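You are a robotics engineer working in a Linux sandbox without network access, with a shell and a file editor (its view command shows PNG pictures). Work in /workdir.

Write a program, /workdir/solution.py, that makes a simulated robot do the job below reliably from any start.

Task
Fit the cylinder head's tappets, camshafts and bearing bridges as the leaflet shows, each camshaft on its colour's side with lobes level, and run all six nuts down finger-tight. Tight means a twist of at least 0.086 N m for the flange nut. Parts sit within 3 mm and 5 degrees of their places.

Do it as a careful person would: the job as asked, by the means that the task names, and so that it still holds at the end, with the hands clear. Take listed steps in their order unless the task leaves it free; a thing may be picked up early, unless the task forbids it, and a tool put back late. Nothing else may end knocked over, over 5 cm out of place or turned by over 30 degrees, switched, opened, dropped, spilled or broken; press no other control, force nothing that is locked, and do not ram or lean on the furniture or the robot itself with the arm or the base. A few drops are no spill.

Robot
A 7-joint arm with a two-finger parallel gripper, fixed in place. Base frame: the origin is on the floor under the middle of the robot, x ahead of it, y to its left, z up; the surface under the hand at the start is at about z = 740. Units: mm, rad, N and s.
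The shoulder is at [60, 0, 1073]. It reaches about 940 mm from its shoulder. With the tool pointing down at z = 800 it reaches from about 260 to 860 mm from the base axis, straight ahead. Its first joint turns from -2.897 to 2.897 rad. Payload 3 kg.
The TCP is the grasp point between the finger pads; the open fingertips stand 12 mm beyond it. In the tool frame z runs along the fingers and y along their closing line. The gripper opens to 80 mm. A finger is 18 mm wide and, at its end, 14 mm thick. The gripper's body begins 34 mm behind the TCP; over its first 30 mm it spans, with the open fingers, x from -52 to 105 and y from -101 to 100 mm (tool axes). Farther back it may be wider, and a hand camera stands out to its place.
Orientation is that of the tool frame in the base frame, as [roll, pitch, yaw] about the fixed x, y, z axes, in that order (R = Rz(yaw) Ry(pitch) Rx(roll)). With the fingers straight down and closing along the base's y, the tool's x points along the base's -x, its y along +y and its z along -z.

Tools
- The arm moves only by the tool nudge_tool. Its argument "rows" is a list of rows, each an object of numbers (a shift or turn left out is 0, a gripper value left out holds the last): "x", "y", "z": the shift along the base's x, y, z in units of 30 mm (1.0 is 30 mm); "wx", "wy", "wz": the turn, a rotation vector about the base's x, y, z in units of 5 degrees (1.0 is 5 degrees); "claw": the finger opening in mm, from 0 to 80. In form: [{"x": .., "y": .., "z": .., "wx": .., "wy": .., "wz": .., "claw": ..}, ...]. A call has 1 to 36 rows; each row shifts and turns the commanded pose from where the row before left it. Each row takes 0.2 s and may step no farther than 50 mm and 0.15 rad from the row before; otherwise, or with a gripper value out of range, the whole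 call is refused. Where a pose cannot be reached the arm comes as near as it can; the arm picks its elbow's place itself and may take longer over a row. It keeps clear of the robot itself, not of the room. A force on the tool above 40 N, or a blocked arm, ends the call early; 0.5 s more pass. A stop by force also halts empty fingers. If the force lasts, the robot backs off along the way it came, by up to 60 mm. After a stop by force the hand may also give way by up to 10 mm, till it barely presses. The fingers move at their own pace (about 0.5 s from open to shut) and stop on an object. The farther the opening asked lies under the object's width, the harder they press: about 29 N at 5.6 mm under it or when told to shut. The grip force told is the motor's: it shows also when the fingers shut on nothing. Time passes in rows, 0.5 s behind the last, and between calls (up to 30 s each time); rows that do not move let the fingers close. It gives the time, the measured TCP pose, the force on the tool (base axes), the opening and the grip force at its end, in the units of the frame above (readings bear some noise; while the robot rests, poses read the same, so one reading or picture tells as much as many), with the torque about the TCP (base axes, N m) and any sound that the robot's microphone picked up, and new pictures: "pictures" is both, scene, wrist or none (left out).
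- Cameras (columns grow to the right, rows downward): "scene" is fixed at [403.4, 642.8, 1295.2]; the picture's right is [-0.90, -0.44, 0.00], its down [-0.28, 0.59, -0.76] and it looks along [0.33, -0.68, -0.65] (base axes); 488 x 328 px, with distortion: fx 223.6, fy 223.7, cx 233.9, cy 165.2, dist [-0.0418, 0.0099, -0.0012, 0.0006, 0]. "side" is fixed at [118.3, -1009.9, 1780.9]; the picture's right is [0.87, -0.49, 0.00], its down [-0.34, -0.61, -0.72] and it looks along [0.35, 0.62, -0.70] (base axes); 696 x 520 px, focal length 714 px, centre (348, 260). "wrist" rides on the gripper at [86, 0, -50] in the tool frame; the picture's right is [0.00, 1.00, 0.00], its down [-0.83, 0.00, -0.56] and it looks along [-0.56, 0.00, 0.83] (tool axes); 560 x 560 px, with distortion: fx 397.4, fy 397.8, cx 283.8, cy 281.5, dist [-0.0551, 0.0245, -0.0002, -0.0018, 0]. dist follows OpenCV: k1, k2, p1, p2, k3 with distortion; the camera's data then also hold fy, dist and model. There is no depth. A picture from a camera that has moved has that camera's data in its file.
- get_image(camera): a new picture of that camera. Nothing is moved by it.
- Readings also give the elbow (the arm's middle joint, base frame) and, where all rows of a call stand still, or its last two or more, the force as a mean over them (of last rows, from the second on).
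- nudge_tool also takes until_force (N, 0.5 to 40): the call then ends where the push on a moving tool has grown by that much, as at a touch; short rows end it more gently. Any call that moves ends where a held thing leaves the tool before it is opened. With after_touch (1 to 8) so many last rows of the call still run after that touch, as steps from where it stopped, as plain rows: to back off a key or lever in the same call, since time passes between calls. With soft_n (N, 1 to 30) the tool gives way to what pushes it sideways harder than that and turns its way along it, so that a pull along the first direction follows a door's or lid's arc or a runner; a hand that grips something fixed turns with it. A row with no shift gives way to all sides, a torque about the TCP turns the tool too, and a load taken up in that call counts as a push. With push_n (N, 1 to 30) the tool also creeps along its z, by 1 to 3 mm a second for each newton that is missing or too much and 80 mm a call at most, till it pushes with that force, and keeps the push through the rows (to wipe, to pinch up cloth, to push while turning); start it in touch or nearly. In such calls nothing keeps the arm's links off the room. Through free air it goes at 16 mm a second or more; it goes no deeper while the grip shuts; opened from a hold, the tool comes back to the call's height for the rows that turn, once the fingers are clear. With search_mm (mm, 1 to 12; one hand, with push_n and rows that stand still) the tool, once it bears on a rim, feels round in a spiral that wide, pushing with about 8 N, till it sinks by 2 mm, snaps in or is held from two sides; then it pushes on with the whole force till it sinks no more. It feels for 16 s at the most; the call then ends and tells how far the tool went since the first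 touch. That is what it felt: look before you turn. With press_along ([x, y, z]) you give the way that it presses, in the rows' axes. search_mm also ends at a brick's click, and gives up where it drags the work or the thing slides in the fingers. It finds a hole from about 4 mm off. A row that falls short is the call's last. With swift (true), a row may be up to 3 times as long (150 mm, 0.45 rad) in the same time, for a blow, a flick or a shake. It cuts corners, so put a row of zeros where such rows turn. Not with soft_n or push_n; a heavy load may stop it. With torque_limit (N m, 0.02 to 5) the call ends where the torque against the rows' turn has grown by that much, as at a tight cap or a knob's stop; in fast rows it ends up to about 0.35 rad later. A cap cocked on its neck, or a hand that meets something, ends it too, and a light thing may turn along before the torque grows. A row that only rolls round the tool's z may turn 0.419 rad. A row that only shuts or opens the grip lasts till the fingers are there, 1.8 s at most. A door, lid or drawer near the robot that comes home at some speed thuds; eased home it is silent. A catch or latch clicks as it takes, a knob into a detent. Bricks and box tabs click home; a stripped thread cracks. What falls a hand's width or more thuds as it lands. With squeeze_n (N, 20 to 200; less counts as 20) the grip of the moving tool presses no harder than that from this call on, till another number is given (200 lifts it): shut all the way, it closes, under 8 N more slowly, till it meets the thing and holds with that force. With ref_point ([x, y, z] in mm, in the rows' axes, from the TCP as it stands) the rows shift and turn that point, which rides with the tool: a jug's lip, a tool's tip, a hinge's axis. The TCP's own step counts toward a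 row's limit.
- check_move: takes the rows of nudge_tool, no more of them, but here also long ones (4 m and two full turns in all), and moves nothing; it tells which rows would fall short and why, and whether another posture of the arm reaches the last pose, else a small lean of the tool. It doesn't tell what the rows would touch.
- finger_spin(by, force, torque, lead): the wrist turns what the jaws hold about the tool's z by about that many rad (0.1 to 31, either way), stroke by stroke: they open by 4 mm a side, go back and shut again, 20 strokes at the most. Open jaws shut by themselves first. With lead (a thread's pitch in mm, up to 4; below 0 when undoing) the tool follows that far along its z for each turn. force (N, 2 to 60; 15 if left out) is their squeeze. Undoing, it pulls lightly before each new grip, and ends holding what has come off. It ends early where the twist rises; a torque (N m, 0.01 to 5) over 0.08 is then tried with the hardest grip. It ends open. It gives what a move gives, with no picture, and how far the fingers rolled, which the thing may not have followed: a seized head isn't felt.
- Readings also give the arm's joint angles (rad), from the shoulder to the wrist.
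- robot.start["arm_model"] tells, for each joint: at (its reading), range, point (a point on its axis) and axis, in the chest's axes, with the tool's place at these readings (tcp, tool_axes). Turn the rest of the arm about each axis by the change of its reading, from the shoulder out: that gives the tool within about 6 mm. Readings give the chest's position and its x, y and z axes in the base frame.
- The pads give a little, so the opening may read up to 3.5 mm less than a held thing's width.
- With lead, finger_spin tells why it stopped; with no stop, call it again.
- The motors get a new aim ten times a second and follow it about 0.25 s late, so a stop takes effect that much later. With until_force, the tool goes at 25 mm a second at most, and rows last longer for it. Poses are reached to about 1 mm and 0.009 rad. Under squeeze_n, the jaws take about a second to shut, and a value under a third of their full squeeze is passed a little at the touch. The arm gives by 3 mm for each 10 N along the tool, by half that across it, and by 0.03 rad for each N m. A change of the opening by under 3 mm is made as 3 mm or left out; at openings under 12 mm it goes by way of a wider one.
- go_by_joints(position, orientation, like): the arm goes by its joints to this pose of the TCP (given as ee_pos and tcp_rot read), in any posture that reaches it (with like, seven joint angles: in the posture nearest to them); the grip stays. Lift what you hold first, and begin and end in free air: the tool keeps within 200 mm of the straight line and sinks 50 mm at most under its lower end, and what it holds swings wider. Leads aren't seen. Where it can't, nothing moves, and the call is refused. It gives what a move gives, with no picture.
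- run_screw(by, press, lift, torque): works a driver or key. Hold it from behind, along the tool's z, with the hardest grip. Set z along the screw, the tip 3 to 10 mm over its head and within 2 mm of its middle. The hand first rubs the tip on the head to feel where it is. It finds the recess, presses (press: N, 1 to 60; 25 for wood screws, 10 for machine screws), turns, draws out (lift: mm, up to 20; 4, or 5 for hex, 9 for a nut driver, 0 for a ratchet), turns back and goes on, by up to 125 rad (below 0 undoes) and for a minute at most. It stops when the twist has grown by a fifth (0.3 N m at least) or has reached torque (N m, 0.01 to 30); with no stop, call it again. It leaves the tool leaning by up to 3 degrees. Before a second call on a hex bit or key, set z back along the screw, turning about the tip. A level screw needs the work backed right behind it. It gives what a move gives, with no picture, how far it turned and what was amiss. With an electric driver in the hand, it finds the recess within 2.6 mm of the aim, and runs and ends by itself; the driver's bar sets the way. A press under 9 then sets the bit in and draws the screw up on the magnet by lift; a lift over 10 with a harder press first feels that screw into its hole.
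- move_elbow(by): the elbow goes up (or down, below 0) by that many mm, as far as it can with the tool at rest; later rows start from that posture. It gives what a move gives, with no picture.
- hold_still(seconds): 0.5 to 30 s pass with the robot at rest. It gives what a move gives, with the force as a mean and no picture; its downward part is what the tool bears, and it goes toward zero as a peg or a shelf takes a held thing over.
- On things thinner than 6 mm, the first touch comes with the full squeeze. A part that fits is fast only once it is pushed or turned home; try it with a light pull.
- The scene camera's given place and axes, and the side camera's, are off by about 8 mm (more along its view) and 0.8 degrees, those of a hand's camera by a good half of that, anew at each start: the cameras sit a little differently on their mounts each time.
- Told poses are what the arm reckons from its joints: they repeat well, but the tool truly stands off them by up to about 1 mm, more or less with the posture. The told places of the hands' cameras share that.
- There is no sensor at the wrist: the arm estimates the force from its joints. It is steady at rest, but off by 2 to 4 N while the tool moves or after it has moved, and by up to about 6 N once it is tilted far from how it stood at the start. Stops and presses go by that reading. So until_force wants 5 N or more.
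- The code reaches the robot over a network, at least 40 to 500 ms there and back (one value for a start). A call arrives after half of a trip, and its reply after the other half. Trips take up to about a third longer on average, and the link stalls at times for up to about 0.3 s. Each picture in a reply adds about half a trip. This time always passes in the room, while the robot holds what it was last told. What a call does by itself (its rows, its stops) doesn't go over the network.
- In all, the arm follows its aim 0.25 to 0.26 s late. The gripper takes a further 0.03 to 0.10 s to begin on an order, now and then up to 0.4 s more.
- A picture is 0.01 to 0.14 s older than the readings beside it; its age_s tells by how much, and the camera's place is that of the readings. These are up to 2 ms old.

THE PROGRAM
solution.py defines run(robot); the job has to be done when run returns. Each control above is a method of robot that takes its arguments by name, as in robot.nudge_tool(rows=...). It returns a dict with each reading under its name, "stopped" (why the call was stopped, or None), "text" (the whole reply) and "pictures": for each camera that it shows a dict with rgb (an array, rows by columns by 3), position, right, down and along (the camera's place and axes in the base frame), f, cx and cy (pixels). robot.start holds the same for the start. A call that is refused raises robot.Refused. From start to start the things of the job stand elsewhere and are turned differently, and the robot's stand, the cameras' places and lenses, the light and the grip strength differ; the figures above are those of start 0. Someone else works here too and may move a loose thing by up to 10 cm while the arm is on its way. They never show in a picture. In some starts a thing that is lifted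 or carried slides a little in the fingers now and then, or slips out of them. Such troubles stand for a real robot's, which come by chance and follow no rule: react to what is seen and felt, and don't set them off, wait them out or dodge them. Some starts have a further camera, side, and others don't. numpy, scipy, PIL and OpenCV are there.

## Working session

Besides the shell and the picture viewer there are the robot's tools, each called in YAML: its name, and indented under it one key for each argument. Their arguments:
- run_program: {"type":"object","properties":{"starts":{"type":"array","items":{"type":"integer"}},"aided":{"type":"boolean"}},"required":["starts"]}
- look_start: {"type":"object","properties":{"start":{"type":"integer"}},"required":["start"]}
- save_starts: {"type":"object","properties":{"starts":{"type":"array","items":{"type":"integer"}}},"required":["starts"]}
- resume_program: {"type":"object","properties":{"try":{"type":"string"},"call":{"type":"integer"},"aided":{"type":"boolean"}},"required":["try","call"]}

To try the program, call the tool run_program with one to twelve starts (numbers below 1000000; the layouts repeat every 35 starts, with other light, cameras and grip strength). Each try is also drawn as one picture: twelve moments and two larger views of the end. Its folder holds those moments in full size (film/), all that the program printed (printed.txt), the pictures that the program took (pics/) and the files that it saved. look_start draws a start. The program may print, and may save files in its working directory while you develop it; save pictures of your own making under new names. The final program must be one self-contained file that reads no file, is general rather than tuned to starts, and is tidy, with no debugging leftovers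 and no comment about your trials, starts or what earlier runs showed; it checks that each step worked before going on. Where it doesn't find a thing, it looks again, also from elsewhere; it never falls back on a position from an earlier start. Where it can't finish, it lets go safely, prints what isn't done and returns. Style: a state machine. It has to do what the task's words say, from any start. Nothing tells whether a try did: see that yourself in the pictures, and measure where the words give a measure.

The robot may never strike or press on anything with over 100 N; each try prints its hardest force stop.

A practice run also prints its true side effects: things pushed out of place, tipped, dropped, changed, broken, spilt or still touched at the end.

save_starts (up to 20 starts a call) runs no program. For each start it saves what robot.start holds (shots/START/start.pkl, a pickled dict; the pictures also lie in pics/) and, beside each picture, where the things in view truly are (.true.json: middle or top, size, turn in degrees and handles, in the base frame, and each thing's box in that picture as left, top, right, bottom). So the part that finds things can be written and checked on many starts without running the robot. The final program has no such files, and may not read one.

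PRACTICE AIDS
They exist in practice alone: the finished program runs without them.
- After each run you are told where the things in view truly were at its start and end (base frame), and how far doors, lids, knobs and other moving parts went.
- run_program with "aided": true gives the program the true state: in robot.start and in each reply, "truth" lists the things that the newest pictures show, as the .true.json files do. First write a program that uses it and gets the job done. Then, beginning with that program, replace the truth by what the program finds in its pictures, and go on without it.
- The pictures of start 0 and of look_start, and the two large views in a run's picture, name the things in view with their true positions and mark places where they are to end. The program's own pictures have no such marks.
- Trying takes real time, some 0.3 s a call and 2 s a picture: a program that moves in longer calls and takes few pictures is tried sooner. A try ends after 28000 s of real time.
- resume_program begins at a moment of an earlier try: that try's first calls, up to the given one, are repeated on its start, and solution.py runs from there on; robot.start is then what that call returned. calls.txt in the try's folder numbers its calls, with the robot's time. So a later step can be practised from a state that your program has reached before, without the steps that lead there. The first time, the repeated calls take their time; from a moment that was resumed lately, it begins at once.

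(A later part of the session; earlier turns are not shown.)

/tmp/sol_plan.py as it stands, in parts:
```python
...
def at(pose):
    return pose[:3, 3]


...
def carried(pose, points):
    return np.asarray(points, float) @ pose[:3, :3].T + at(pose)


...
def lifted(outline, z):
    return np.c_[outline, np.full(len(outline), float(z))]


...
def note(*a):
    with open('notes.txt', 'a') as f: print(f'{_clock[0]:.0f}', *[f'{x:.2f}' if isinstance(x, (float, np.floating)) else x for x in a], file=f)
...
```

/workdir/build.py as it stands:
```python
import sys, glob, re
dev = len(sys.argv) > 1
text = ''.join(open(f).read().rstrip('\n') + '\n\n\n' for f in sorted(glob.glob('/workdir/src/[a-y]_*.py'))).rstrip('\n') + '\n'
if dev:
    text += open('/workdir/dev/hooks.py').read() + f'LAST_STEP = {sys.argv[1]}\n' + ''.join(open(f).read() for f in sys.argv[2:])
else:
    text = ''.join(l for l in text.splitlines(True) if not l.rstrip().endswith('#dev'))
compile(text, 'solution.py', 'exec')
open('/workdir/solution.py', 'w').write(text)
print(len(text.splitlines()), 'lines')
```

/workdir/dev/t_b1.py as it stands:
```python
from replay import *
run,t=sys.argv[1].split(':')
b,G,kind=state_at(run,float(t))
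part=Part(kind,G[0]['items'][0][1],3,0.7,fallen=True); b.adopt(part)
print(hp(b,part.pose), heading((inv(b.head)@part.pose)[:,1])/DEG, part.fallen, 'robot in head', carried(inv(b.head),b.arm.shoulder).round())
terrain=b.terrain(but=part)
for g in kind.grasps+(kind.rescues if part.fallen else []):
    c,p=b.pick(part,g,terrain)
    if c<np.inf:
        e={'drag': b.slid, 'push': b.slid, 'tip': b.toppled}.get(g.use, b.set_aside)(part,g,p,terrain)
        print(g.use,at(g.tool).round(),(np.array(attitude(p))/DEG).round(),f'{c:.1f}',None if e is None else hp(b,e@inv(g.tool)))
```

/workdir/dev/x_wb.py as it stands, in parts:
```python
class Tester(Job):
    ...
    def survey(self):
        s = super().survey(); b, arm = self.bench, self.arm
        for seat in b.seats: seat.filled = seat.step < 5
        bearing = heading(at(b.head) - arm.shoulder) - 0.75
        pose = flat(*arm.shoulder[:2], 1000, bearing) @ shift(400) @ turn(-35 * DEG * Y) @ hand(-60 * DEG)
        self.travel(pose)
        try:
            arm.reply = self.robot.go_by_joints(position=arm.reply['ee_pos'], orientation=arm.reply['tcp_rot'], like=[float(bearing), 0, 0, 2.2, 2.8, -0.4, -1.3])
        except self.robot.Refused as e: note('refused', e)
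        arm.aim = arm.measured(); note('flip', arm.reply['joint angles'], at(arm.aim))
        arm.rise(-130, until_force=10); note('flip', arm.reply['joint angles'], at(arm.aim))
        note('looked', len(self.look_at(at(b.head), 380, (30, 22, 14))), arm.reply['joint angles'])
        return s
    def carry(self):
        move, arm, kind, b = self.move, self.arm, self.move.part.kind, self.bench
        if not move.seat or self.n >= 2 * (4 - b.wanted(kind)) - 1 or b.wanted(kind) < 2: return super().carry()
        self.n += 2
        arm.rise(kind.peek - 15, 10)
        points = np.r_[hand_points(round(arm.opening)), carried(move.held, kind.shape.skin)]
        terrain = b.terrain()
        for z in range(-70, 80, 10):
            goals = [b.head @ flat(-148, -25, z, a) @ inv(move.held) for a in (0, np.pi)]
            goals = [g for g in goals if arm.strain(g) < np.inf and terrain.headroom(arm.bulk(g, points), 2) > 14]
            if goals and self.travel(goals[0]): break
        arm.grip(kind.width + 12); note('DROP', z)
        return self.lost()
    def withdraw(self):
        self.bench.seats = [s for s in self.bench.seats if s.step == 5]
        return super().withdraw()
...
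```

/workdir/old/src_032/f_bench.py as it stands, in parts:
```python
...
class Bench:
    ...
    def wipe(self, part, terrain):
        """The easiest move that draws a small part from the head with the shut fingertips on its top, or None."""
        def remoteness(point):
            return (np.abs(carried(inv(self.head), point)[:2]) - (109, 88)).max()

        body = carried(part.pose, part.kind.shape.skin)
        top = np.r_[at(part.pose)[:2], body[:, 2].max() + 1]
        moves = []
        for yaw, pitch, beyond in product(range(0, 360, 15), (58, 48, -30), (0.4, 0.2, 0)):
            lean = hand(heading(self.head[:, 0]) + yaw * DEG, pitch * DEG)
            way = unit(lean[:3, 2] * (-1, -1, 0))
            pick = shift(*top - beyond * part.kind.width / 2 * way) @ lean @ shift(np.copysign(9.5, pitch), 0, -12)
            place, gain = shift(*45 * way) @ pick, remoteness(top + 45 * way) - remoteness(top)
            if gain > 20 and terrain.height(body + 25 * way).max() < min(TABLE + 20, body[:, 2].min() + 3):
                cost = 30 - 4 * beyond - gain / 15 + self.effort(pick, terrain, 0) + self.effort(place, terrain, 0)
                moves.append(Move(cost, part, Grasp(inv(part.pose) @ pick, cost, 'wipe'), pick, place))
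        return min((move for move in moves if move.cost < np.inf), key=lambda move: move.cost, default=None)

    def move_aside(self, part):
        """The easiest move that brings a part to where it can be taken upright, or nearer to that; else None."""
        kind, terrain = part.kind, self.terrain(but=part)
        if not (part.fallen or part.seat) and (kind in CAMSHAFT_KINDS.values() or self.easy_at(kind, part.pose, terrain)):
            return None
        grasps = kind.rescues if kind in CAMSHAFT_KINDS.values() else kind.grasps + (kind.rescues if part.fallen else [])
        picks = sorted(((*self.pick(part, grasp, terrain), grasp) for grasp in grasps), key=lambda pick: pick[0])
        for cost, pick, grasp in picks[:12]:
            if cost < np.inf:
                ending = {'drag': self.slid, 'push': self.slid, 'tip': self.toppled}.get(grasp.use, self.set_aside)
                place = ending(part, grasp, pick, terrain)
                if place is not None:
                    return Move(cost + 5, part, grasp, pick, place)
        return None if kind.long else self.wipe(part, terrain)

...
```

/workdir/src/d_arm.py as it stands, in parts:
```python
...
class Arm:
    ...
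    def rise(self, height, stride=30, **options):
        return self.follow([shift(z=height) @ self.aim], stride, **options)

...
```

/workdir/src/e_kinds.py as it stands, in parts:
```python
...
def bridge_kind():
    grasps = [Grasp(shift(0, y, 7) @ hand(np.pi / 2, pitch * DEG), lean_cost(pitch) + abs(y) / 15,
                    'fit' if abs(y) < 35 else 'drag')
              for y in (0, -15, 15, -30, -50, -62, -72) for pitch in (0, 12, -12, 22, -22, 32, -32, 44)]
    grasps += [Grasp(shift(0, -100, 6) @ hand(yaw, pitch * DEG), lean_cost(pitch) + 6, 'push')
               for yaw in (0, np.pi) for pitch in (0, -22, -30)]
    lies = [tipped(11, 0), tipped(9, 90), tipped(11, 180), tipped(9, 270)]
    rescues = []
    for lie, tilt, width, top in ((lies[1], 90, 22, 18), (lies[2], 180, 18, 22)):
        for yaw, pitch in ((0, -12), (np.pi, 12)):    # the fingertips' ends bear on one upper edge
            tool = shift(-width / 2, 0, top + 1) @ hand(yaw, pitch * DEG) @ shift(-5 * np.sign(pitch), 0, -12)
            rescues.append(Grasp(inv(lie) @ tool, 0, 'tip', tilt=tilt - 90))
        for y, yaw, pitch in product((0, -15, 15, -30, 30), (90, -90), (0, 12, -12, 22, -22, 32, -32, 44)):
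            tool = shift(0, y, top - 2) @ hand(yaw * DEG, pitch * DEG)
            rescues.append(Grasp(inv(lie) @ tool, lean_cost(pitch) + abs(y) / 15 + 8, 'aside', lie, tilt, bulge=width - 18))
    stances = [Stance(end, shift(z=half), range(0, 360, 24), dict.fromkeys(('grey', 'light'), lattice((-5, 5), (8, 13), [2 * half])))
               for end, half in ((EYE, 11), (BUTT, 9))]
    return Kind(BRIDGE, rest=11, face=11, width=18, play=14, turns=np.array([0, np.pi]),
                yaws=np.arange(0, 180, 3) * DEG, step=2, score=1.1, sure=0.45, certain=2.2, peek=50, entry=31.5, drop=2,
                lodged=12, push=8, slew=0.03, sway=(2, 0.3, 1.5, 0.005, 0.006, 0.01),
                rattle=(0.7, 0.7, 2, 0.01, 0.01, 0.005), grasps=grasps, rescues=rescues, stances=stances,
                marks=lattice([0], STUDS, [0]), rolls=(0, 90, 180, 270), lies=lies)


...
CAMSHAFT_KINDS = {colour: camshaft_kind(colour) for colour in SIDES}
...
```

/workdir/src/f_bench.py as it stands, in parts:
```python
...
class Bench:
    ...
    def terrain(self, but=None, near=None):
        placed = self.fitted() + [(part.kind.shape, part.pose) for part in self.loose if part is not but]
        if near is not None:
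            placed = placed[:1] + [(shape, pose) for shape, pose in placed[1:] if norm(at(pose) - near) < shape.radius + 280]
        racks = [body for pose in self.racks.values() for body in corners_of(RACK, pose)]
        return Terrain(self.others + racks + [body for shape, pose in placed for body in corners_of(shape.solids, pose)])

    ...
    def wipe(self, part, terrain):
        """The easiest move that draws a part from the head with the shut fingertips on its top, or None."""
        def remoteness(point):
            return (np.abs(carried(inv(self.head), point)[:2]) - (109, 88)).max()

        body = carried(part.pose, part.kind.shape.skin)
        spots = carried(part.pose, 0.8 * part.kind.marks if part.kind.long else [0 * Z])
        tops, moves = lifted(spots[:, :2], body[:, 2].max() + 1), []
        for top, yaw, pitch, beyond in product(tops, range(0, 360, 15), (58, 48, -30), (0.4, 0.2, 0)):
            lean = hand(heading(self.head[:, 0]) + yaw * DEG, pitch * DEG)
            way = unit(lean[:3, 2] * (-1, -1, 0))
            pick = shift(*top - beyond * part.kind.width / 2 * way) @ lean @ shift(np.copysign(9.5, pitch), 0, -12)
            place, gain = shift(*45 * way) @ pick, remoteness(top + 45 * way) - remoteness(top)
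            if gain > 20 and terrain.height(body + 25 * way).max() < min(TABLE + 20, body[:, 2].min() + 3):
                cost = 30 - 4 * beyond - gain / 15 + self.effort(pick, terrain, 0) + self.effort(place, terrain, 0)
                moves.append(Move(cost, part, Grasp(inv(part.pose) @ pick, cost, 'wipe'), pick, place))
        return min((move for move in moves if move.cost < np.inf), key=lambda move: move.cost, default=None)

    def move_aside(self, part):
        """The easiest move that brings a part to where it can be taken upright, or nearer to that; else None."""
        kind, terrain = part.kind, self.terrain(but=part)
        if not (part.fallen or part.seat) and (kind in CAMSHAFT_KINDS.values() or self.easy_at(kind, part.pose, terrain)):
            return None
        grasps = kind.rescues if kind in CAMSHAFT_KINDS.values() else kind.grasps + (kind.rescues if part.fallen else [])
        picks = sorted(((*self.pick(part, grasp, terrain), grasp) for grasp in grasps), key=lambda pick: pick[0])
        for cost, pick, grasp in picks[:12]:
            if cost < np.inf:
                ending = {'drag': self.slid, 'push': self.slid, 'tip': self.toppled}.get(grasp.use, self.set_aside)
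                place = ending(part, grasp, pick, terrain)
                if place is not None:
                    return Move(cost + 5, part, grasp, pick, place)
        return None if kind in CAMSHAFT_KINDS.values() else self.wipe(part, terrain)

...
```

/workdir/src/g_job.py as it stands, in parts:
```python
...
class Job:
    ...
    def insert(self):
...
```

run_program:
  starts: [20,29,33,5]

```text
start 20: the program ran to its end; ended at 370 s after 164 calls; force stops 0; side effects: none; picture: runs/033_start20/film.png
truly, at the start (base frame, mm): blue inlet camshaft middle [554.0, -127.0, 781.0], turned -72.0 degrees; wide bucket tappet middle [571.0, 542.0, 753.0], turned -84.0 degrees; wide bucket tappet middle [581.0, 424.0, 753.0], turned -103.0 degrees; wide bucket tappet middle [695.0, 427.0, 753.0], turned -109.0 degrees; wide bucket tappet middle [611.0, 333.0, 753.0], turned -72.0 degrees; red exhaust camshaft middle [625.0, -104.0, 781.0], turned -72.0 degrees; narrow bucket tappet middle [601.0, 481.0, 753.0], turned -95.0 degrees; narrow bucket tappet middle [671.0, 323.0, 753.0], turned -91.0 degrees; narrow bucket tappet middle [707.0, 525.0, 753.0], turned -107.0 degrees; narrow bucket tappet middle [695.0, 368.0, 753.0], turned -89.0 degrees; bearing bridge middle [445.0, 528.0, 751.0], turned -106.0 degrees; bearing bridge middle [427.0, 433.0, 751.0], turned -80.0 degrees; bearing bridge middle [426.0, 352.0, 751.0], turned -105.0 degrees; flange nut middle [353.0, -11.0, 746.0], turned -63.0 degrees; flange nut middle [328.0, -60.0, 746.0], turned -95.0 degrees; flange nut middle [369.0, -71.0, 746.0], turned -70.0 degrees
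truly, at the end (base frame, mm): blue inlet camshaft middle [554.0, -127.0, 781.0], turned -72.0 degrees; wide bucket tappet middle [571.0, 542.0, 753.0], turned -84.0 degrees; wide bucket tappet middle [581.0, 424.0, 753.0], turned -103.0 degrees; wide bucket tappet middle [695.0, 427.0, 753.0], turned -109.0 degrees; wide bucket tappet middle [611.0, 333.0, 753.0], turned -72.0 degrees; red exhaust camshaft middle [625.0, -104.0, 781.0], turned -72.0 degrees; narrow bucket tappet middle [601.0, 481.0, 753.0], turned -95.0 degrees; narrow bucket tappet middle [671.0, 323.0, 753.0], turned -91.0 degrees; narrow bucket tappet middle [707.0, 525.0, 753.0], turned -107.0 degrees; narrow bucket tappet middle [695.0, 368.0, 753.0], turned -89.0 degrees; bearing bridge middle [526.0, 150.0, 875.0], turned -90.0 degrees; bearing bridge middle [525.0, 50.0, 875.0], turned -90.0 degrees; bearing bridge middle [524.0, 250.0, 875.0], turned -90.0 degrees; flange nut middle [353.0, -11.0, 746.0], turned -63.0 degrees; flange nut middle [328.0, -60.0, 746.0], turned -95.0 degrees; flange nut middle [369.0, -71.0, 746.0], turned -70.0 degrees

start 29: the program ran to its end; ended at 371 s after 171 calls; force stops 0; side effects: none; picture: runs/033_start29/film.png
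truly, at the start (base frame, mm): blue inlet camshaft middle [732.0, 139.0, 781.0], turned -30.0 degrees; wide bucket tappet middle [226.0, 640.0, 753.0], turned -29.0 degrees; wide bucket tappet middle [268.0, 524.0, 753.0], turned -46.0 degrees; wide bucket tappet middle [361.0, 710.0, 753.0], turned -36.0 degrees; wide bucket tappet middle [434.0, 546.0, 753.0], turned -74.0 degrees; red exhaust camshaft middle [770.0, 203.0, 781.0], turned -30.0 degrees; narrow bucket tappet middle [340.0, 643.0, 753.0], turned -44.0 degrees; narrow bucket tappet middle [345.0, 449.0, 753.0], turned -25.0 degrees; narrow bucket tappet middle [196.0, 698.0, 753.0], turned -29.0 degrees; narrow bucket tappet middle [412.0, 467.0, 753.0], turned -61.0 degrees; bearing bridge middle [131.0, 500.0, 751.0], turned -19.0 degrees; bearing bridge middle [197.0, 437.0, 751.0], turned -44.0 degrees; bearing bridge middle [255.0, 429.0, 751.0], turned -39.0 degrees; flange nut middle [496.0, 36.0, 746.0], turned -15.0 degrees; flange nut middle [603.0, -6.0, 746.0], turned -21.0 degrees; flange nut middle [489.0, 128.0, 746.0], turned -50.0 degrees
truly, at the end (base frame, mm): blue inlet camshaft middle [732.0, 139.0, 781.0], turned -30.0 degrees; wide bucket tappet middle [226.0, 640.0, 753.0], turned -29.0 degrees; wide bucket tappet middle [268.0, 524.0, 753.0], turned -46.0 degrees; wide bucket tappet middle [361.0, 710.0, 753.0], turned -36.0 degrees; wide bucket tappet middle [434.0, 546.0, 753.0], turned -74.0 degrees; red exhaust camshaft middle [770.0, 203.0, 781.0], turned -30.0 degrees; narrow bucket tappet middle [340.0, 643.0, 753.0], turned -44.0 degrees; narrow bucket tappet middle [345.0, 449.0, 753.0], turned -25.0 degrees; narrow bucket tappet middle [196.0, 698.0, 753.0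], turned -29.0 degrees; narrow bucket tappet middle [412.0, 467.0, 753.0], turned -61.0 degrees; bearing bridge middle [477.0, 335.0, 875.0], turned -45.0 degrees; bearing bridge middle [548.0, 265.0, 875.0], turned -44.0 degrees; bearing bridge middle [406.0, 406.0, 875.0], turned -45.0 degrees; flange nut middle [496.0, 36.0, 746.0], turned -15.0 degrees; flange nut middle [603.0, -6.0, 746.0], turned -21.0 degrees; flange nut middle [489.0, 128.0, 746.0], turned -50.0 degrees

start 33: the program ran to its end; ended at 371 s after 182 calls; force stops 0; side effects: none; picture: runs/033_start33/film.png
truly, at the start (base frame, mm): blue inlet camshaft middle [709.0, 107.0, 781.0], turned -48.0 degrees; wide bucket tappet middle [211.0, 573.0, 753.0], turned -73.0 degrees; wide bucket tappet middle [411.0, 410.0, 753.0], turned -71.0 degrees; wide bucket tappet middle [293.0, 485.0, 753.0], turned -57.0 degrees; wide bucket tappet middle [497.0, 469.0, 753.0], turned -69.0 degrees; red exhaust camshaft middle [764.0, 157.0, 781.0], turned -48.0 degrees; narrow bucket tappet middle [428.0, 536.0, 753.0], turned -77.0 degrees; narrow bucket tappet middle [330.0, 447.0, 753.0], turned -48.0 degrees; narrow bucket tappet middle [253.0, 619.0, 753.0], turned -29.0 degrees; narrow bucket tappet middle [386.0, 586.0, 753.0], turned -72.0 degrees; bearing bridge middle [127.0, 425.0, 751.0], turned -52.0 degrees; bearing bridge middle [210.0, 387.0, 751.0], turned -45.0 degrees; bearing bridge middle [254.0, 315.0, 751.0], turned -61.0 degrees; flange nut middle [541.0, 26.0, 746.0], turned -36.0 degrees; flange nut middle [551.0, 91.0, 746.0], turned -8.0 degrees; flange nut middle [605.0, -87.0, 746.0], turned -46.0 degrees
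truly, at the end (base frame, mm): blue inlet camshaft middle [709.0, 107.0, 781.0], turned -48.0 degrees; wide bucket tappet middle [211.0, 573.0, 753.0], turned -73.0 degrees; wide bucket tappet middle [411.0, 410.0, 753.0], turned -71.0 degrees; wide bucket tappet middle [293.0, 485.0, 753.0], turned -57.0 degrees; wide bucket tappet middle [497.0, 469.0, 753.0], turned -69.0 degrees; red exhaust camshaft middle [764.0, 157.0, 781.0], turned -48.0 degrees; narrow bucket tappet middle [428.0, 536.0, 753.0], turned -77.0 degrees; narrow bucket tappet middle [330.0, 447.0, 753.0], turned -48.0 degrees; narrow bucket tappet middle [253.0, 619.0, 753.0], turned -29.0 degrees; narrow bucket tappet middle [386.0, 586.0, 753.0], turned -72.0 degrees; bearing bridge middle [547.0, 195.0, 875.0], turned -45.0 degrees; bearing bridge middle [477.0, 266.0, 875.0], turned 135.0 degrees; bearing bridge middle [406.0, 336.0, 875.0], turned -45.0 degrees; flange nut middle [541.0, 26.0, 746.0], turned -36.0 degrees; flange nut middle [551.0, 91.0, 746.0], turned -8.0 degrees; flange nut middle [605.0, -87.0, 746.0], turned -46.0 degrees

start 5: the program ran to its end; ended at 401 s after 165 calls; force stops 0; side effects: none; picture: runs/033_start5/film.png
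truly, at the start (base frame, mm): blue inlet camshaft middle [706.0, 178.0, 781.0], turned -52.0 degrees; wide bucket tappet middle [160.0, 641.0, 753.0], turned -16.0 degrees; wide bucket tappet middle [478.0, 557.0, 753.0], turned -24.0 degrees; wide bucket tappet middle [414.0, 631.0, 753.0], turned -70.0 degrees; wide bucket tappet middle [396.0, 548.0, 753.0], turned -67.0 degrees; red exhaust camshaft middle [764.0, 224.0, 781.0], turned -52.0 degrees; narrow bucket tappet middle [294.0, 629.0, 753.0], turned -16.0 degrees; narrow bucket tappet middle [444.0, 497.0, 753.0], turned -49.0 degrees; narrow bucket tappet middle [216.0, 708.0, 753.0], turned -76.0 degrees; narrow bucket tappet middle [285.0, 550.0, 753.0], turned -51.0 degrees; bearing bridge middle [134.0, 541.0, 751.0], turned -41.0 degrees; bearing bridge middle [186.0, 490.0, 751.0], turned -33.0 degrees; bearing bridge middle [282.0, 424.0, 751.0], turned -70.0 degrees; flange nut middle [491.0, 170.0, 746.0], turned -65.0 degrees; flange nut middle [557.0, 168.0, 746.0], turned -11.0 degrees; flange nut middle [563.0, 92.0, 746.0], turned -8.0 degrees
truly, at the end (base frame, mm): blue inlet camshaft middle [706.0, 178.0, 781.0], turned -52.0 degrees; wide bucket tappet middle [160.0, 641.0, 753.0], turned -16.0 degrees; wide bucket tappet middle [478.0, 557.0, 753.0], turned -24.0 degrees; wide bucket tappet middle [414.0, 631.0, 753.0], turned -70.0 degrees; wide bucket tappet middle [396.0, 548.0, 753.0], turned -67.0 degrees; red exhaust camshaft middle [764.0, 224.0, 781.0], turned -52.0 degrees; narrow bucket tappet middle [294.0, 629.0, 753.0], turned -16.0 degrees; narrow bucket tappet middle [444.0, 497.0, 753.0], turned -49.0 degrees; narrow bucket tappet middle [216.0, 708.0, 753.0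], turned -76.0 degrees; narrow bucket tappet middle [285.0, 550.0, 753.0], turned -51.0 degrees; bearing bridge middle [477.0, 336.0, 875.0], turned -45.0 degrees; bearing bridge middle [548.0, 266.0, 875.0], turned -45.0 degrees; bearing bridge middle [407.0, 407.0, 875.0], turned -46.0 degrees; flange nut middle [491.0, 170.0, 746.0], turned -65.0 degrees; flange nut middle [557.0, 168.0, 746.0], turned -11.0 degrees; flange nut middle [563.0, 92.0, 746.0], turned -8.0 degrees
```

```bash
cd /workdir && for s in 20 29 33 5; do echo == $s; grep -E "flip|looked|refused|squared|DROP|move |examined|wiped|STOP|no way" runs/033_start$s/notes.txt | sed 's/  */ /g; s/\[ /[/g' | cut -c1-120 | head -16; done
```

```text
== 20
91 flip [0.012, -0.274, -0.241, 2.571, 2.456, -0.288, -1.283] [423. -169.1 999.1]
97 flip [-2.187, -0.154, 1.874, 2.62, 2.793, 0.14, -1.557] [423. -169.1 869.1]
106 squared [-0.421, -0.351, -0.012, 2.136, -0.005, 1.354, -0.777]
110 looked 1 [-0.229, 0.063, 0.311, 1.827, 0.372, 1.606, 0.819]
110 move bridge [-282.9 -98.2 -89. ] fit c1.1 [10.2 -0. 0. ] -> [0. 0. 35.] [90. -0. 0.]
125 DROP 70
183 examined q0.83 s3.28 [-288.6 -99. -88.8] t1 | q0.12 s1.29 [-217.8 -147.2 -23.7] t55 | q0.09 s1.22 [-225.1 -150.7 -37
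183 move bridge [-377.5 -79.8 -89. ] fit c1.1 [-15.7 -0. -0. ] -> [0. 0. 35.] [90. -0. 0.]
222 move bridge [-288.6 -99. -89. ] fit c1.1 [22.3 0. 0. ] -> [100. 0. 35.] [90. -0. 0.]
236 DROP 70
294 examined q0.80 s3.22 [-288.6 -99.2 -89.1] t0 | q0.18 s1.53 [-223.2 -106.1 -89.8] t0 | q0.10 s1.38 [-231.5 -117.9 -89
294 move bridge [-288.6 -99.2 -89. ] fit c1.2 [22.4 -0. 0. ] -> [100. 0. 35.] [90. -0. 0.]
337 move bridge [-202. -98.7 -89. ] fit c3.4 [164.9 -0. 0. ] -> [-100. 0. 35.] [-90. -0. -0.]
== 29
91 flip [0.403, -0.276, -0.288, 2.562, 2.51, -0.29, -1.361] [458.4 -29.3 998.6]
97 flip [-1.812, -0.147, 1.859, 2.623, 2.768, 0.141, -1.538] [458.4 -29.3 868.6]
108 squared [-0.068, -0.349, -0.003, 2.135, -0.002, 1.358, -0.784]
112 looked 1 [0.143, 0.166, 0.325, 1.71, 0.38, 1.576, 0.934]
112 move bridge [-360.9 -128.3 -89. ] fit c1.2 [70.7 -0. -0. ] -> [0. 0. 35.] [90. -0. 0.]
126 DROP 70
135 squared [1.388, -0.351, 0.037, 2.136, 0.012, 1.356, -0.794]
190 examined q0.85 s3.32 [-360. -128.5 -88. ] t0 | q0.19 s1.54 [-297.3 -130.1 -90.1] t2 | q0.10 s1.36 [-303.3 -146.3 -91
190 move bridge [-360. -128.5 -89. ] fit c1.2 [70.8 0. 0. ] -> [0. 0. 35.] [90. -0. 0.]
225 move bridge [-270.2 -126.6 -89. ] fit c2.2 [46.5 -0. -0. ] -> [100. 0. 35.] [90. -0. 0.]
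239 DROP 70
296 examined q0.91 s3.38 [-268.8 -126.1 -88.3] t1 | q0.18 s1.76 [-246. -129.5 -88.6] t0
296 move bridge [-268.8 -126.1 -89. ] fit c3.0 [46. 0. 0.] -> [100. 0. 35.] [90. -0. 0.]
339 move bridge [-223.2 -90.9 -89. ] fit c6.2 [50.8 -22. 0. ] -> [-100. 0. 35.] [90. -22. -0.]
== 33
86 flip [0.358, -0.276, -0.312, 2.58, 2.375, -0.304, -1.204] [455. -72.9 998.5]
92 flip [-1.95, -0.161, 1.894, 2.616, 2.786, 0.14, -1.55] [455. -72.9 868.5]
102 squared [-0.175, -0.347, -0.007, 2.133, -0.002, 1.358, -0.784]
106 looked 1 [0.014, 0.077, 0.328, 1.81, 0.365, 1.607, 0.822]
106 move bridge [-360.3 -134.5 -89. ] fit c1.1 [37.9 -0. -0. ] -> [0. 0. 35.] [90. -0. 0.]
122 move bridge [-275.5 -102.7 -89. ] fit c1.3 [-135.2 -0. -0. ] -> [0. 0. 35.] [90. -0. 0.]
135 DROP 70
147 squared [1.196, -0.351, 0.028, 2.138, 0.012, 1.353, -0.794]
192 examined q0.62 s2.83 [-271.3 -101.1 -89.4] t1 | q0.13 s1.38 [-333.7 -73.4 -89.6] t0 | q0.08 s1.27 [-345.9 -82.7 -91.
192 move bridge [-271.3 -101.1 -89. ] fit c1.1 [-129.6 -0. -0. ] -> [0. 0. 35.] [90. -0. 0.]
230 move bridge [-192.7 -123. -89. ] fit c1.0 [29.3 -0. -0. ] -> [100. 0. 35.] [90. -0. 0.]
243 DROP 70
295 squared [0.963, -0.353, -0.003, 2.14, -0.005, 1.349, -0.782]
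302 examined q0.69 s2.95 [-193.4 -123.6 -89.3] t1 | q0.10 s1.28 [-154.6 -93.1 -51.4] t90 | q0.08 s1.24 [-145.1 -88.9 -39
302 move bridge [-391. -88.1 -89. ] fit c1.2 [37.2 -0. 0. ] -> [100. 0. 35.] [90. -0. 0.]
344 move bridge [-193.4 -123.6 -89. ] fit c1.7 [29.4 -0. 0. ] -> [-100. 0. 35.] [90. -0. 0.]
== 5
101 flip [0.407, -0.281, -0.258, 2.58, 2.423, -0.295, -1.25] [458.3 -28.1 1000. ]
107 flip [-1.787, -0.148, 1.834, 2.623, 2.817, 0.14, -1.592] [458.3 -28.1 870. ]
120 squared [-0.059, -0.349, -0.009, 2.136, -0.003, 1.354, -0.78]
124 looked 1 [0.15, 0.171, 0.318, 1.7, 0.38, 1.58, 0.941]
124 move bridge [-387.6 -97.3 -89. ] fit c1.2 [48.8 -0. -0. ] -> [0. 0. 35.] [90. -0. 0.]
141 DROP 70
159 squared [1.417, -0.351, 0.03, 2.138, 0.014, 1.353, -0.799]
208 examined q0.86 s3.33 [-387.4 -96.9 -89.3] t1 | q0.22 s1.81 [-346.7 -80.1 -89.9] t0 | q0.10 s1.57 [-355.1 -69.7 -90.6
208 move bridge [-387.4 -96.9 -89. ] fit c1.2 [48.8 0. 0. ] -> [0. 0. 35.] [90. -0. 0.]
248 move bridge [-315.2 -96.9 -89. ] fit c1.1 [57.3 -0. -0. ] -> [100. 0. 35.] [90. -0. 0.]
264 DROP 70
326 examined q0.89 s3.38 [-315.5 -96.8 -88.9] t1 | q0.20 s1.62 [-247.9 -119.8 -89.2] t0 | q0.13 s1.48 [-257. -127.8 -88.
326 move bridge [-315.5 -96.8 -89. ] fit c1.2 [57.3 -0. 0. ] -> [100. 0. 35.] [90. -0. 0.]
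367 move bridge [-200.6 -76. -89. ] fit c4.0 [20. -12. -0.] -> [-100. 0. 35.] [90. -12. 0.]
```

```bash
cd /workdir && python3 - <<'E'
s=open('dev/x_wb.py').read()
a=s.index("        bearing = heading"); b=s.index("        return s\n")
s=s[:a]+s[b:]
s=s.replace("terrain = b.terrain()\n","cams = [x for x in b.seats if x.step == 4]\n        for x in cams: x.filled = False\n        terrain = b.terrain()\n").replace("range(-70, 80, 10)","range(-70, 110, 10)").replace("-148, -25","-146, -28")
s=s.replace("note('DROP', z)\n","note('DROP', z)\n        arm.rise(60)\n        for x in cams: x.filled = True\n")
open('dev/x_wb.py','w').write(s)
E
python3 build.py 5 dev/x_wb.py
```

```text
2184 lines
```

run_program:
  starts: [20,29,33,5]

```text
start 20: the program ran to its end; ended at 1709 s after 501 calls; force stops 0; side effects: none; picture: runs/034_start20/film.png
truly, at the start (base frame, mm): blue inlet camshaft middle [554.0, -127.0, 781.0], turned -72.0 degrees; wide bucket tappet middle [571.0, 542.0, 753.0], turned -84.0 degrees; wide bucket tappet middle [581.0, 424.0, 753.0], turned -103.0 degrees; wide bucket tappet middle [695.0, 427.0, 753.0], turned -109.0 degrees; wide bucket tappet middle [611.0, 333.0, 753.0], turned -72.0 degrees; red exhaust camshaft middle [625.0, -104.0, 781.0], turned -72.0 degrees; narrow bucket tappet middle [601.0, 481.0, 753.0], turned -95.0 degrees; narrow bucket tappet middle [671.0, 323.0, 753.0], turned -91.0 degrees; narrow bucket tappet middle [707.0, 525.0, 753.0], turned -107.0 degrees; narrow bucket tappet middle [695.0, 368.0, 753.0], turned -89.0 degrees; bearing bridge middle [445.0, 528.0, 751.0], turned -106.0 degrees; bearing bridge middle [427.0, 433.0, 751.0], turned -80.0 degrees; bearing bridge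 middle [426.0, 352.0, 751.0], turned -105.0 degrees; flange nut middle [353.0, -11.0, 746.0], turned -63.0 degrees; flange nut middle [328.0, -60.0, 746.0], turned -95.0 degrees; flange nut middle [369.0, -71.0, 746.0], turned -70.0 degrees
truly, at the end (base frame, mm): blue inlet camshaft middle [554.0, -127.0, 781.0], turned -72.0 degrees; wide bucket tappet middle [571.0, 542.0, 753.0], turned -84.0 degrees; wide bucket tappet middle [588.0, 439.0, 753.0], turned -104.0 degrees; wide bucket tappet middle [695.0, 427.0, 753.0], turned -109.0 degrees; wide bucket tappet middle [611.0, 333.0, 753.0], turned -72.0 degrees; red exhaust camshaft middle [625.0, -104.0, 781.0], turned -72.0 degrees; narrow bucket tappet middle [601.0, 481.0, 753.0], turned -95.0 degrees; narrow bucket tappet middle [671.0, 323.0, 753.0], turned -91.0 degrees; narrow bucket tappet middle [707.0, 525.0, 753.0], turned -107.0 degrees; narrow bucket tappet middle [695.0, 368.0, 753.0], turned -89.0 degrees; bearing bridge middle [494.0, 285.0, 751.0], turned -99.0 degrees; bearing bridge middle [525.0, 150.0, 875.0], turned -90.0 degrees; bearing bridge middle [465.0, 345.0, 751.0], turned -86.0 degrees; flange nut middle [353.0, -11.0, 746.0], turned -63.0 degrees; flange nut middle [328.0, -60.0, 746.0], turned -95.0 degrees; flange nut middle [369.0, -71.0, 746.0], turned -70.0 degrees
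Not done: the bridge at [-100.    0.] mm from the middle of the head.
Not done: the bridge at [100.   0.] mm from the middle of the head.

start 29: the program ran to its end; ended at 655 s after 263 calls; force stops 0; side effects: none; picture: runs/034_start29/film.png
truly, at the start (base frame, mm): blue inlet camshaft middle [732.0, 139.0, 781.0], turned -30.0 degrees; wide bucket tappet middle [226.0, 640.0, 753.0], turned -29.0 degrees; wide bucket tappet middle [268.0, 524.0, 753.0], turned -46.0 degrees; wide bucket tappet middle [361.0, 710.0, 753.0], turned -36.0 degrees; wide bucket tappet middle [434.0, 546.0, 753.0], turned -74.0 degrees; red exhaust camshaft middle [770.0, 203.0, 781.0], turned -30.0 degrees; narrow bucket tappet middle [340.0, 643.0, 753.0], turned -44.0 degrees; narrow bucket tappet middle [345.0, 449.0, 753.0], turned -25.0 degrees; narrow bucket tappet middle [196.0, 698.0, 753.0], turned -29.0 degrees; narrow bucket tappet middle [412.0, 467.0, 753.0], turned -61.0 degrees; bearing bridge middle [131.0, 500.0, 751.0], turned -19.0 degrees; bearing bridge middle [197.0, 437.0, 751.0], turned -44.0 degrees; bearing bridge middle [255.0, 429.0, 751.0], turned -39.0 degrees; flange nut middle [496.0, 36.0, 746.0], turned -15.0 degrees; flange nut middle [603.0, -6.0, 746.0], turned -21.0 degrees; flange nut middle [489.0, 128.0, 746.0], turned -50.0 degrees
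truly, at the end (base frame, mm): blue inlet camshaft middle [732.0, 139.0, 781.0], turned -30.0 degrees; wide bucket tappet middle [226.0, 640.0, 753.0], turned -29.0 degrees; wide bucket tappet middle [268.0, 524.0, 753.0], turned -46.0 degrees; wide bucket tappet middle [361.0, 710.0, 753.0], turned -36.0 degrees; wide bucket tappet middle [434.0, 546.0, 753.0], turned -74.0 degrees; red exhaust camshaft middle [770.0, 203.0, 781.0], turned -30.0 degrees; narrow bucket tappet middle [340.0, 643.0, 753.0], turned -44.0 degrees; narrow bucket tappet middle [335.0, 457.0, 753.0], turned -26.0 degrees; narrow bucket tappet middle [196.0, 698.0, 753.0], turned -29.0 degrees; narrow bucket tappet middle [419.0, 463.0, 753.0], turned -61.0 degrees; bearing bridge middle [352.0, 419.0, 749.0], turned -38.0 degrees; bearing bridge middle [477.0, 336.0, 875.0], turned 135.0 degrees; bearing bridge middle [350.0, 425.0, 769.0], turned 136.0 degrees; flange nut middle [546.0, 201.0, 746.0], turned -45.0 degrees; flange nut middle [496.0, 36.0, 746.0], turned -15.0 degrees; flange nut middle [603.0, -6.0, 746.0], turned -21.0 degrees
Not done: the bridge at [-100.    0.] mm from the middle of the head.
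Not done: the bridge at [100.   0.] mm from the middle of the head.

start 33: the program ran to its end; ended at 1264 s after 428 calls; force stops 1, the hardest at 40 N; side effects: none; picture: runs/034_start33/film.png
truly, at the start (base frame, mm): blue inlet camshaft middle [709.0, 107.0, 781.0], turned -48.0 degrees; wide bucket tappet middle [211.0, 573.0, 753.0], turned -73.0 degrees; wide bucket tappet middle [411.0, 410.0, 753.0], turned -71.0 degrees; wide bucket tappet middle [293.0, 485.0, 753.0], turned -57.0 degrees; wide bucket tappet middle [497.0, 469.0, 753.0], turned -69.0 degrees; red exhaust camshaft middle [764.0, 157.0, 781.0], turned -48.0 degrees; narrow bucket tappet middle [428.0, 536.0, 753.0], turned -77.0 degrees; narrow bucket tappet middle [330.0, 447.0, 753.0], turned -48.0 degrees; narrow bucket tappet middle [253.0, 619.0, 753.0], turned -29.0 degrees; narrow bucket tappet middle [386.0, 586.0, 753.0], turned -72.0 degrees; bearing bridge middle [127.0, 425.0, 751.0], turned -52.0 degrees; bearing bridge middle [210.0, 387.0, 751.0], turned -45.0 degrees; bearing bridge middle [254.0, 315.0, 751.0], turned -61.0 degrees; flange nut middle [541.0, 26.0, 746.0], turned -36.0 degrees; flange nut middle [551.0, 91.0, 746.0], turned -8.0 degrees; flange nut middle [605.0, -87.0, 746.0], turned -46.0 degrees
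truly, at the end (base frame, mm): blue inlet camshaft middle [709.0, 107.0, 781.0], turned -48.0 degrees; wide bucket tappet middle [211.0, 573.0, 753.0], turned -73.0 degrees; wide bucket tappet middle [412.0, 411.0, 753.0], turned -70.0 degrees; wide bucket tappet middle [293.0, 485.0, 753.0], turned -57.0 degrees; wide bucket tappet middle [497.0, 469.0, 753.0], turned -69.0 degrees; red exhaust camshaft middle [764.0, 157.0, 781.0], turned -48.0 degrees; narrow bucket tappet middle [428.0, 536.0, 753.0], turned -77.0 degrees; narrow bucket tappet middle [327.0, 450.0, 753.0], turned -49.0 degrees; narrow bucket tappet middle [253.0, 619.0, 753.0], turned -29.0 degrees; narrow bucket tappet middle [386.0, 586.0, 753.0], turned -72.0 degrees; bearing bridge middle [347.0, 335.0, 751.0], turned -46.0 degrees; bearing bridge middle [477.0, 266.0, 875.0], turned 135.0 degrees; bearing bridge middle [285.0, 357.0, 749.0], turned 144.0 degrees; flange nut middle [541.0, 26.0, 746.0], turned -36.0 degrees; flange nut middle [551.0, 91.0, 746.0], turned -8.0 degrees; flange nut middle [605.0, -87.0, 746.0], turned -46.0 degrees
Not done: the bridge at [-100.    0.] mm from the middle of the head.
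Not done: the bridge at [100.   0.] mm from the middle of the head.

start 5: the program ran to its end; ended at 2230 s after 606 calls; force stops 0; side effects: none; picture: runs/034_start5/film.png
truly, at the start (base frame, mm): blue inlet camshaft middle [706.0, 178.0, 781.0], turned -52.0 degrees; wide bucket tappet middle [160.0, 641.0, 753.0], turned -16.0 degrees; wide bucket tappet middle [478.0, 557.0, 753.0], turned -24.0 degrees; wide bucket tappet middle [414.0, 631.0, 753.0], turned -70.0 degrees; wide bucket tappet middle [396.0, 548.0, 753.0], turned -67.0 degrees; red exhaust camshaft middle [764.0, 224.0, 781.0], turned -52.0 degrees; narrow bucket tappet middle [294.0, 629.0, 753.0], turned -16.0 degrees; narrow bucket tappet middle [444.0, 497.0, 753.0], turned -49.0 degrees; narrow bucket tappet middle [216.0, 708.0, 753.0], turned -76.0 degrees; narrow bucket tappet middle [285.0, 550.0, 753.0], turned -51.0 degrees; bearing bridge middle [134.0, 541.0, 751.0], turned -41.0 degrees; bearing bridge middle [186.0, 490.0, 751.0], turned -33.0 degrees; bearing bridge middle [282.0, 424.0, 751.0], turned -70.0 degrees; flange nut middle [491.0, 170.0, 746.0], turned -65.0 degrees; flange nut middle [557.0, 168.0, 746.0], turned -11.0 degrees; flange nut middle [563.0, 92.0, 746.0], turned -8.0 degrees
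truly, at the end (base frame, mm): blue inlet camshaft middle [706.0, 178.0, 781.0], turned -52.0 degrees; wide bucket tappet middle [160.0, 641.0, 753.0], turned -16.0 degrees; wide bucket tappet middle [478.0, 557.0, 753.0], turned -24.0 degrees; wide bucket tappet middle [414.0, 631.0, 753.0], turned -70.0 degrees; wide bucket tappet middle [396.0, 548.0, 753.0], turned -67.0 degrees; red exhaust camshaft middle [764.0, 224.0, 781.0], turned -52.0 degrees; narrow bucket tappet middle [294.0, 629.0, 753.0], turned -16.0 degrees; narrow bucket tappet middle [444.0, 497.0, 753.0], turned -49.0 degrees; narrow bucket tappet middle [216.0, 708.0, 753.0], turned -76.0 degrees; narrow bucket tappet middle [285.0, 550.0, 753.0], turned -51.0 degrees; bearing bridge middle [477.0, 336.0, 875.0], turned -45.0 degrees; bearing bridge middle [352.0, 415.0, 751.0], turned 133.0 degrees; bearing bridge middle [354.0, 415.0, 773.0], turned 133.0 degrees; flange nut middle [491.0, 170.0, 746.0], turned -65.0 degrees; flange nut middle [557.0, 168.0, 746.0], turned -11.0 degrees; flange nut middle [563.0, 92.0, 746.0], turned -8.0 degrees
Not done: the bridge at [-100.    0.] mm from the middle of the head.
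Not done: the bridge at [100.   0.] mm from the middle of the head.
```

```bash
cd /workdir; for s in 20 29 33 5; do echo == $s; grep -E "DROP|move |examined|wiped|pressed|STOP|MISSED|SEARCH|peek q" runs/034_start$s/notes.txt | sed 's/  */ /g; s/\[ /[/g; s/ | .*//' | cut -c1-105 | head -30; done
```

```text
== 20
60 move bridge [-377.5 -79.8 -89. ] fit c1.1 [164.3 -0. -0. ] -> [0. 0. 35.] [-90. -0. -0.]
93 peek q0.84 [-0.2 -0.3 -0. ][0. 0. -0.]
108 DROP 0
175 examined q0.73 s2.95 [-135.7 -30.8 -89.3] t1
175 move bridge [-283. -98.2 -89. ] fit c1.1 [-169.7 -0. 0. ] -> [0. 0. 35.] [-90. -0. -0.]
204 peek q0.82 [0. 0. 0.1][0. 0. 0.]
227 move bridge [-202.1 -98.8 -89. ] fit c1.8 [164.9 -0. -0. ] -> [100. 0. 35.] [90. -0. -0.]
232 peek q0.79 [-0.1 -0.7 0.1][0. 0. 0.1]
248 DROP 10
307 examined q0.69 s2.90 [-191.4 -30.7 -89.2] t180
307 move bridge [-191.4 -30.7 -89. ] wipe c25.4 [90. 58. 0.] -> aside 0.0 [-236.4 -30.7 -89. ] [-180. 58.
340 pressed [0.1 -0.9 -1.5] [-1.8, 0.8, 2.8]
343 wiped [0.1 -2. -13.8] [-1.3, -0.2, 1.9]
411 examined q0.69 s2.89 [-191.4 -30.5 -89.4] t180
411 move bridge [-191.4 -30.5 -89. ] wipe c25.4 [90. 48. -0.] -> aside 0.0 [-236.4 -30.5 -89. ] [-180. 48
443 pressed [0.6 1.2 -1.4] [-1.2, 0.5, 3.4]
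446 wiped [0. -0.3 -9.2] [-2.4, 0.5, 2.1]
508 examined q0.68 s2.90 [-188.6 -30.3 -89.1] t180
508 move bridge [-188.6 -30.3 -89. ] wipe c25.5 [105. 58. 0.] -> aside 0.0 [-232.1 -41.9 -89. ] [-165. 58
536 pressed [0.5 0. -1.3] [-1.8, -0.3, 2.7]
539 wiped [-0.4 -0.7 -8.6] [-1.5, 0.2, 3.3]
600 examined q0.71 s2.95 [-188.5 -30.2 -89.2] t180
600 move bridge [-188.5 -30.2 -89. ] wipe c25.5 [75. 58. -0.] -> aside 0.0 [-232. -18.6 -89. ] [165. 58. 
632 pressed [-1.1 0.4 -1.2] [-1.5, 0.7, 0.5]
635 wiped [-1.1 -1.2 -14.1] [-1.2, -1.0, 1.1]
696 examined q0.71 s2.94 [-188.7 -30. -89.2] t179
696 move bridge [-188.7 -30. -89. ] wipe c25.5 [105. 58. 0.] -> aside 0.0 [-232.2 -41.7 -89. ] [-165. 58.
730 pressed [0.7 0.1 -1.4] [-2.1, 0.9, 2.4]
733 wiped [0.2 -0.5 -9.1] [-2.4, -1.0, 0.6]
802 examined q0.71 s2.96 [-186.8 -32.3 -89.3] t180
== 29
55 move bridge [-361. -128.3 -89. ] fit c1.2 [-109.3 -0. -0. ] -> [0. 0. 35.] [90. -0. -0.]
88 peek q0.85 [-0.4 0.1 0.4][0. 0. 0.]
104 DROP 10
170 examined q0.35 s1.86 [0.2 68.9 2.6] t1
204 examined q0.28 s1.75 [-5.3 70.4 4.8] t90
239 examined q0.18 s1.57 [-186.2 -35.8 -66.2] t90
281 examined q0.19 s1.46 [-90.7 -68.1 -55.4] t89
281 == SEARCH
377 examined q0.70 s2.19 [-146.3 -30.1 -91. ] t91
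377 move bridge [-270.3 -126.5 -89. ] fit c2.1 [-133.5 -0. 0. ] -> [0. 0. 35.] [90. -0. -0.]
404 peek q0.74 [-0.3 0. 0.4][0. 0. -0.]
429 move bridge [-223.3 -90.9 -89. ] fit c3.9 [50.8 -22. 0. ] -> [100. 0. 35.] [90. -22. -0.]
433 peek q0.93 [-0.1 -0.6 0.5][0. 0. -0.]
450 DROP 10
515 examined q0.81 s2.41 [-153. -27.4 -70. ] t0
515 == SEARCH
570 == SEARCH
608 == SEARCH
== 33
51 move bridge [-360.3 -134.4 -89. ] fit c1.3 [-142.1 -0. 0. ] -> [0. 0. 35.] [90. -0. 0.]
83 peek q0.68 [-0.4 0.5 0.3][0. 0. -0.]
96 DROP 0
149 examined q0.64 s2.74 [-142.5 -31.8 -75.6] t10
149 move bridge [-275.5 -102.6 -89. ] fit c1.3 [-135.2 -0. 0. ] -> [0. 0. 35.] [90. -0. 0.]
178 peek q0.74 [-0. 0.1 0.6][0. 0. 0.1]
200 move bridge [-192.7 -123.1 -89. ] fit c1.0 [29.3 -0. -0. ] -> [100. 0. 35.] [90. -0. 0.]
204 peek q0.86 [0.4 0.1 0.2][0. 0. -0.1]
215 DROP 10
270 examined q0.18 s1.61 [-141. -109.2 -22.8] t88
304 examined q0.15 s1.54 [-118.3 -38.1 -15.7] t89
339 examined q0.56 s2.73 [-114.8 -67.7 26.1] t14
339 move bridge [-114.8 -67.7 26.1] fit c9.0 [57.6 13.9 -1.6] -> aside 0.0 [-210. -140. -89.] [104.9 -0. 
366 peek q0.13 [2.6 -2.8 -0.8][-0.1 0.7 -3. ]
366 MISSED bridge [-114.8 -67.7 26.1]
420 examined q0.25 s1.77 [-139.2 -13.1 -79.7] t90
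455 examined q0.11 s1.48 [-143.4 -109.3 -17.4] t92
486 examined q0.11 s1.46 [-115. -103.6 43.6] t168
518 examined q0.08 s1.45 [-138.8 -130.5 -3.3] t89
548 examined q0.23 s1.62 [-111.2 39.2 -35.6] t90
548 == SEARCH
632 examined q0.12 s1.50 [-101.3 -57.1 27.2] t90
664 examined q0.34 s1.95 [-150. -38.6 -28.8] t5
664 move bridge [-142.5 -31.8 -75.6] wipe c26.2 [165.1 58. -0. ] -> aside 0.0 [-181.4 -54.3 -75.6] [-150.
701 pressed [-0.5 -1.3 0.7] [0.6, -2.8, 0.9]
704 STOP stopped in row 10: the force on the tool passed its limit at 40 N (the readings are from after t
704 wiped [14.6 -3.9 -2.6] [1.4, -2.5, -0.9]
760 examined q0.62 s2.74 [-141.1 -43.1 -88.6] t1
760 move bridge [-141.1 -43.1 -89. ] drag c16.3 [43.7 -12. -0. ] -> aside 0.0 [-227. -111.9 -89. ] [88.7 
795 peek q0.86 [-0.6 -0.8 0.7][0. 0. 0.]
== 5
64 move bridge [-315.1 -97.1 -89. ] fit c1.3 [-122.7 -0. 0. ] -> [0. 0. 35.] [90. -0. 0.]
97 peek q0.82 [-0.3 0.6 0.3][0. 0. 0.]
115 DROP 0
185 examined q0.87 s3.22 [-146.2 -27. -88.7] t1
185 move bridge [-387.6 -97.4 -89. ] fit c1.2 [48.8 -0. 0. ] -> [0. 0. 35.] [90. -0. 0.]
214 peek q0.88 [-0.2 0.3 0.3][0. 0. -0.1]
238 move bridge [-200.5 -76. -89. ] fit c2.9 [19.9 -12. 0. ] -> [100. 0. 35.] [90. -12. 0.]
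243 peek q0.90 [-0.5 0.3 0.4][0. 0. 0.]
262 DROP 10
329 examined q0.83 s2.46 [-146.1 -26.4 -66.8] t0
329 move bridge [-146.1 -26.4 -66.8] wipe c26.8 [165. 58. -0.] -> aside 0.0 [-185. -48.9 -66.8] [-150. 58
366 pressed [1. 0.5 -1.8] [0.6, -1.7, 4.4]
369 wiped [1. 0.7 -4.7] [2.1, -2.3, 2.1]
432 examined q0.75 s2.30 [-146.7 -29.4 -66.8] t1
432 move bridge [-146.7 -29.4 -66.8] wipe c26.5 [120. 58. -0.] -> aside 0.0 [-190.2 -17.8 -66.8] [165. 58
471 pressed [0.4 1.3 -2. ] [-0.8, -3.3, 5.5]
474 wiped [0.5 0.3 -6.1] [0.8, -4.0, 2.3]
538 examined q0.63 s2.07 [-146.6 -27.5 -65.5] t1
572 examined q0.30 s1.60 [-100.4 -0.4 34.2] t1
609 examined q0.24 s1.66 [-120.6 -20.3 -11.5] t91
609 == SEARCH
717 examined q0.19 s1.58 [-6.9 89.1 35.8] t29
754 examined q0.48 s2.09 [-9.7 63.6 3.5] t90
791 examined q0.34 s1.85 [-7.5 70.9 0.4] t90
826 examined q0.37 s1.91 [-24.6 86.6 -45.3] t91
826 move bridge [-146.2 -27. -89. ] drag c18.8 [44.7 -32. -0. ] -> aside 0.0 [-146.7 -137. -89. ] [89.8 -
858 peek q0.26 [3.2 -3. -0.3][0. -0. -1.2]
858 MISSED bridge [-146.2 -27. -89. ]
928 examined q0.84 s2.47 [-146.6 -27.8 -66.5] t0
928 move bridge [-146.6 -27.8 -66.5] wipe c26.5 [150. 58. -0.] -> aside 0.0 [-190.1 -39.5 -66.5] [-165. 5
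```

```bash
cd /workdir && python3 - <<'E'
import sys; sys.path.insert(0,'dev'); from ed import sub
sub('f_bench.py', 'draws a part from the head', 'draws a small part from the head')
sub('f_bench.py', '''        spots = carried(part.pose, 0.8 * part.kind.marks if part.kind.long else [0 * Z])
        tops, moves = lifted(spots[:, :2], body[:, 2].max() + 1), []
        for top, yaw, pitch, beyond in product(tops, range(0, 360, 15), (58, 48, -30), (0.4, 0.2, 0)):
''', '''        top = np.r_[at(part.pose)[:2], body[:, 2].max() + 1]
        moves = []
        for yaw, pitch, beyond in product(range(0, 360, 15), (58, 48, -30), (0.4, 0.2, 0)):
''')
sub('f_bench.py', "return None if kind in CAMSHAFT_KINDS.values() else self.wipe(part, terrain)", "return None if kind.long else self.wipe(part, terrain)")
sub('e_kinds.py', "for yaw in (0, np.pi) for pitch in (0, -22, -30)]", "for yaw in (0, np.pi) for pitch in (0, -22, -30, 44, 54)]")
E
python3 dev/t_b1.py 032_start33:2019; python3 dev/t_b1.py 034_start20:175;  python3 dev/t_b1.py 034_start5:185; awk 'length>120' src/*.py | grep -v '#dev' | wc -l;  awk 'length>125' src/*.py | grep -v '#dev' | cut -c1-60
```

```text
[-140.  -33.  -89.] t0 102.84974636286519 False robot in head [-108. -483.  233.]
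push [   0. -100.    6.] [148.  54.   0.] 20.3 None
push [   0. -100.    6.] [-32. -30.  -0.] 14.8 None
[-136.  -31.  -89.] t0 -98.93754644829077 False robot in head [ 150. -466.  233.]
drag [  0. -72.   7.] [ -9. -22.  -0.] 10.6 None
drag [  0. -72.   7.] [ -9. -32.  -0.] 11.3 None
[-146.  -27.  -89.] t0 89.76512275564335 False robot in head [ -57. -533.  233.]
drag [  0. -72.   7.] [ 45. -32.  -0.] 11.8 [-147. -137.  -89.] t0
push [   0. -100.    6.] [-45. -22.   0.] 11.2 None
push [   0. -100.    6.] [-45. -30.   0.] 11.5 None
38
    wrist = [Prism(hull(ring(46, corners=12), oblong(-38, 38
        return lines + np.prod([behind(tint, carried(turn(ya
    for roll in (0, 6, -6, 12, -12, 18, -18):    # it hangs 
    stances = [Stance(end, shift(z=half), range(0, 360, 24),
        return sorted((part for part in parts if self.misses
        found = sorted(sweep(kind.stances, self.places(kind,
        righting = (grasp for grasp in kind.grasps + kind.re
        return any(effort < 1.5 for grasp in grasps for effo
                        and self.easy_at(kind, kind.settled(
```

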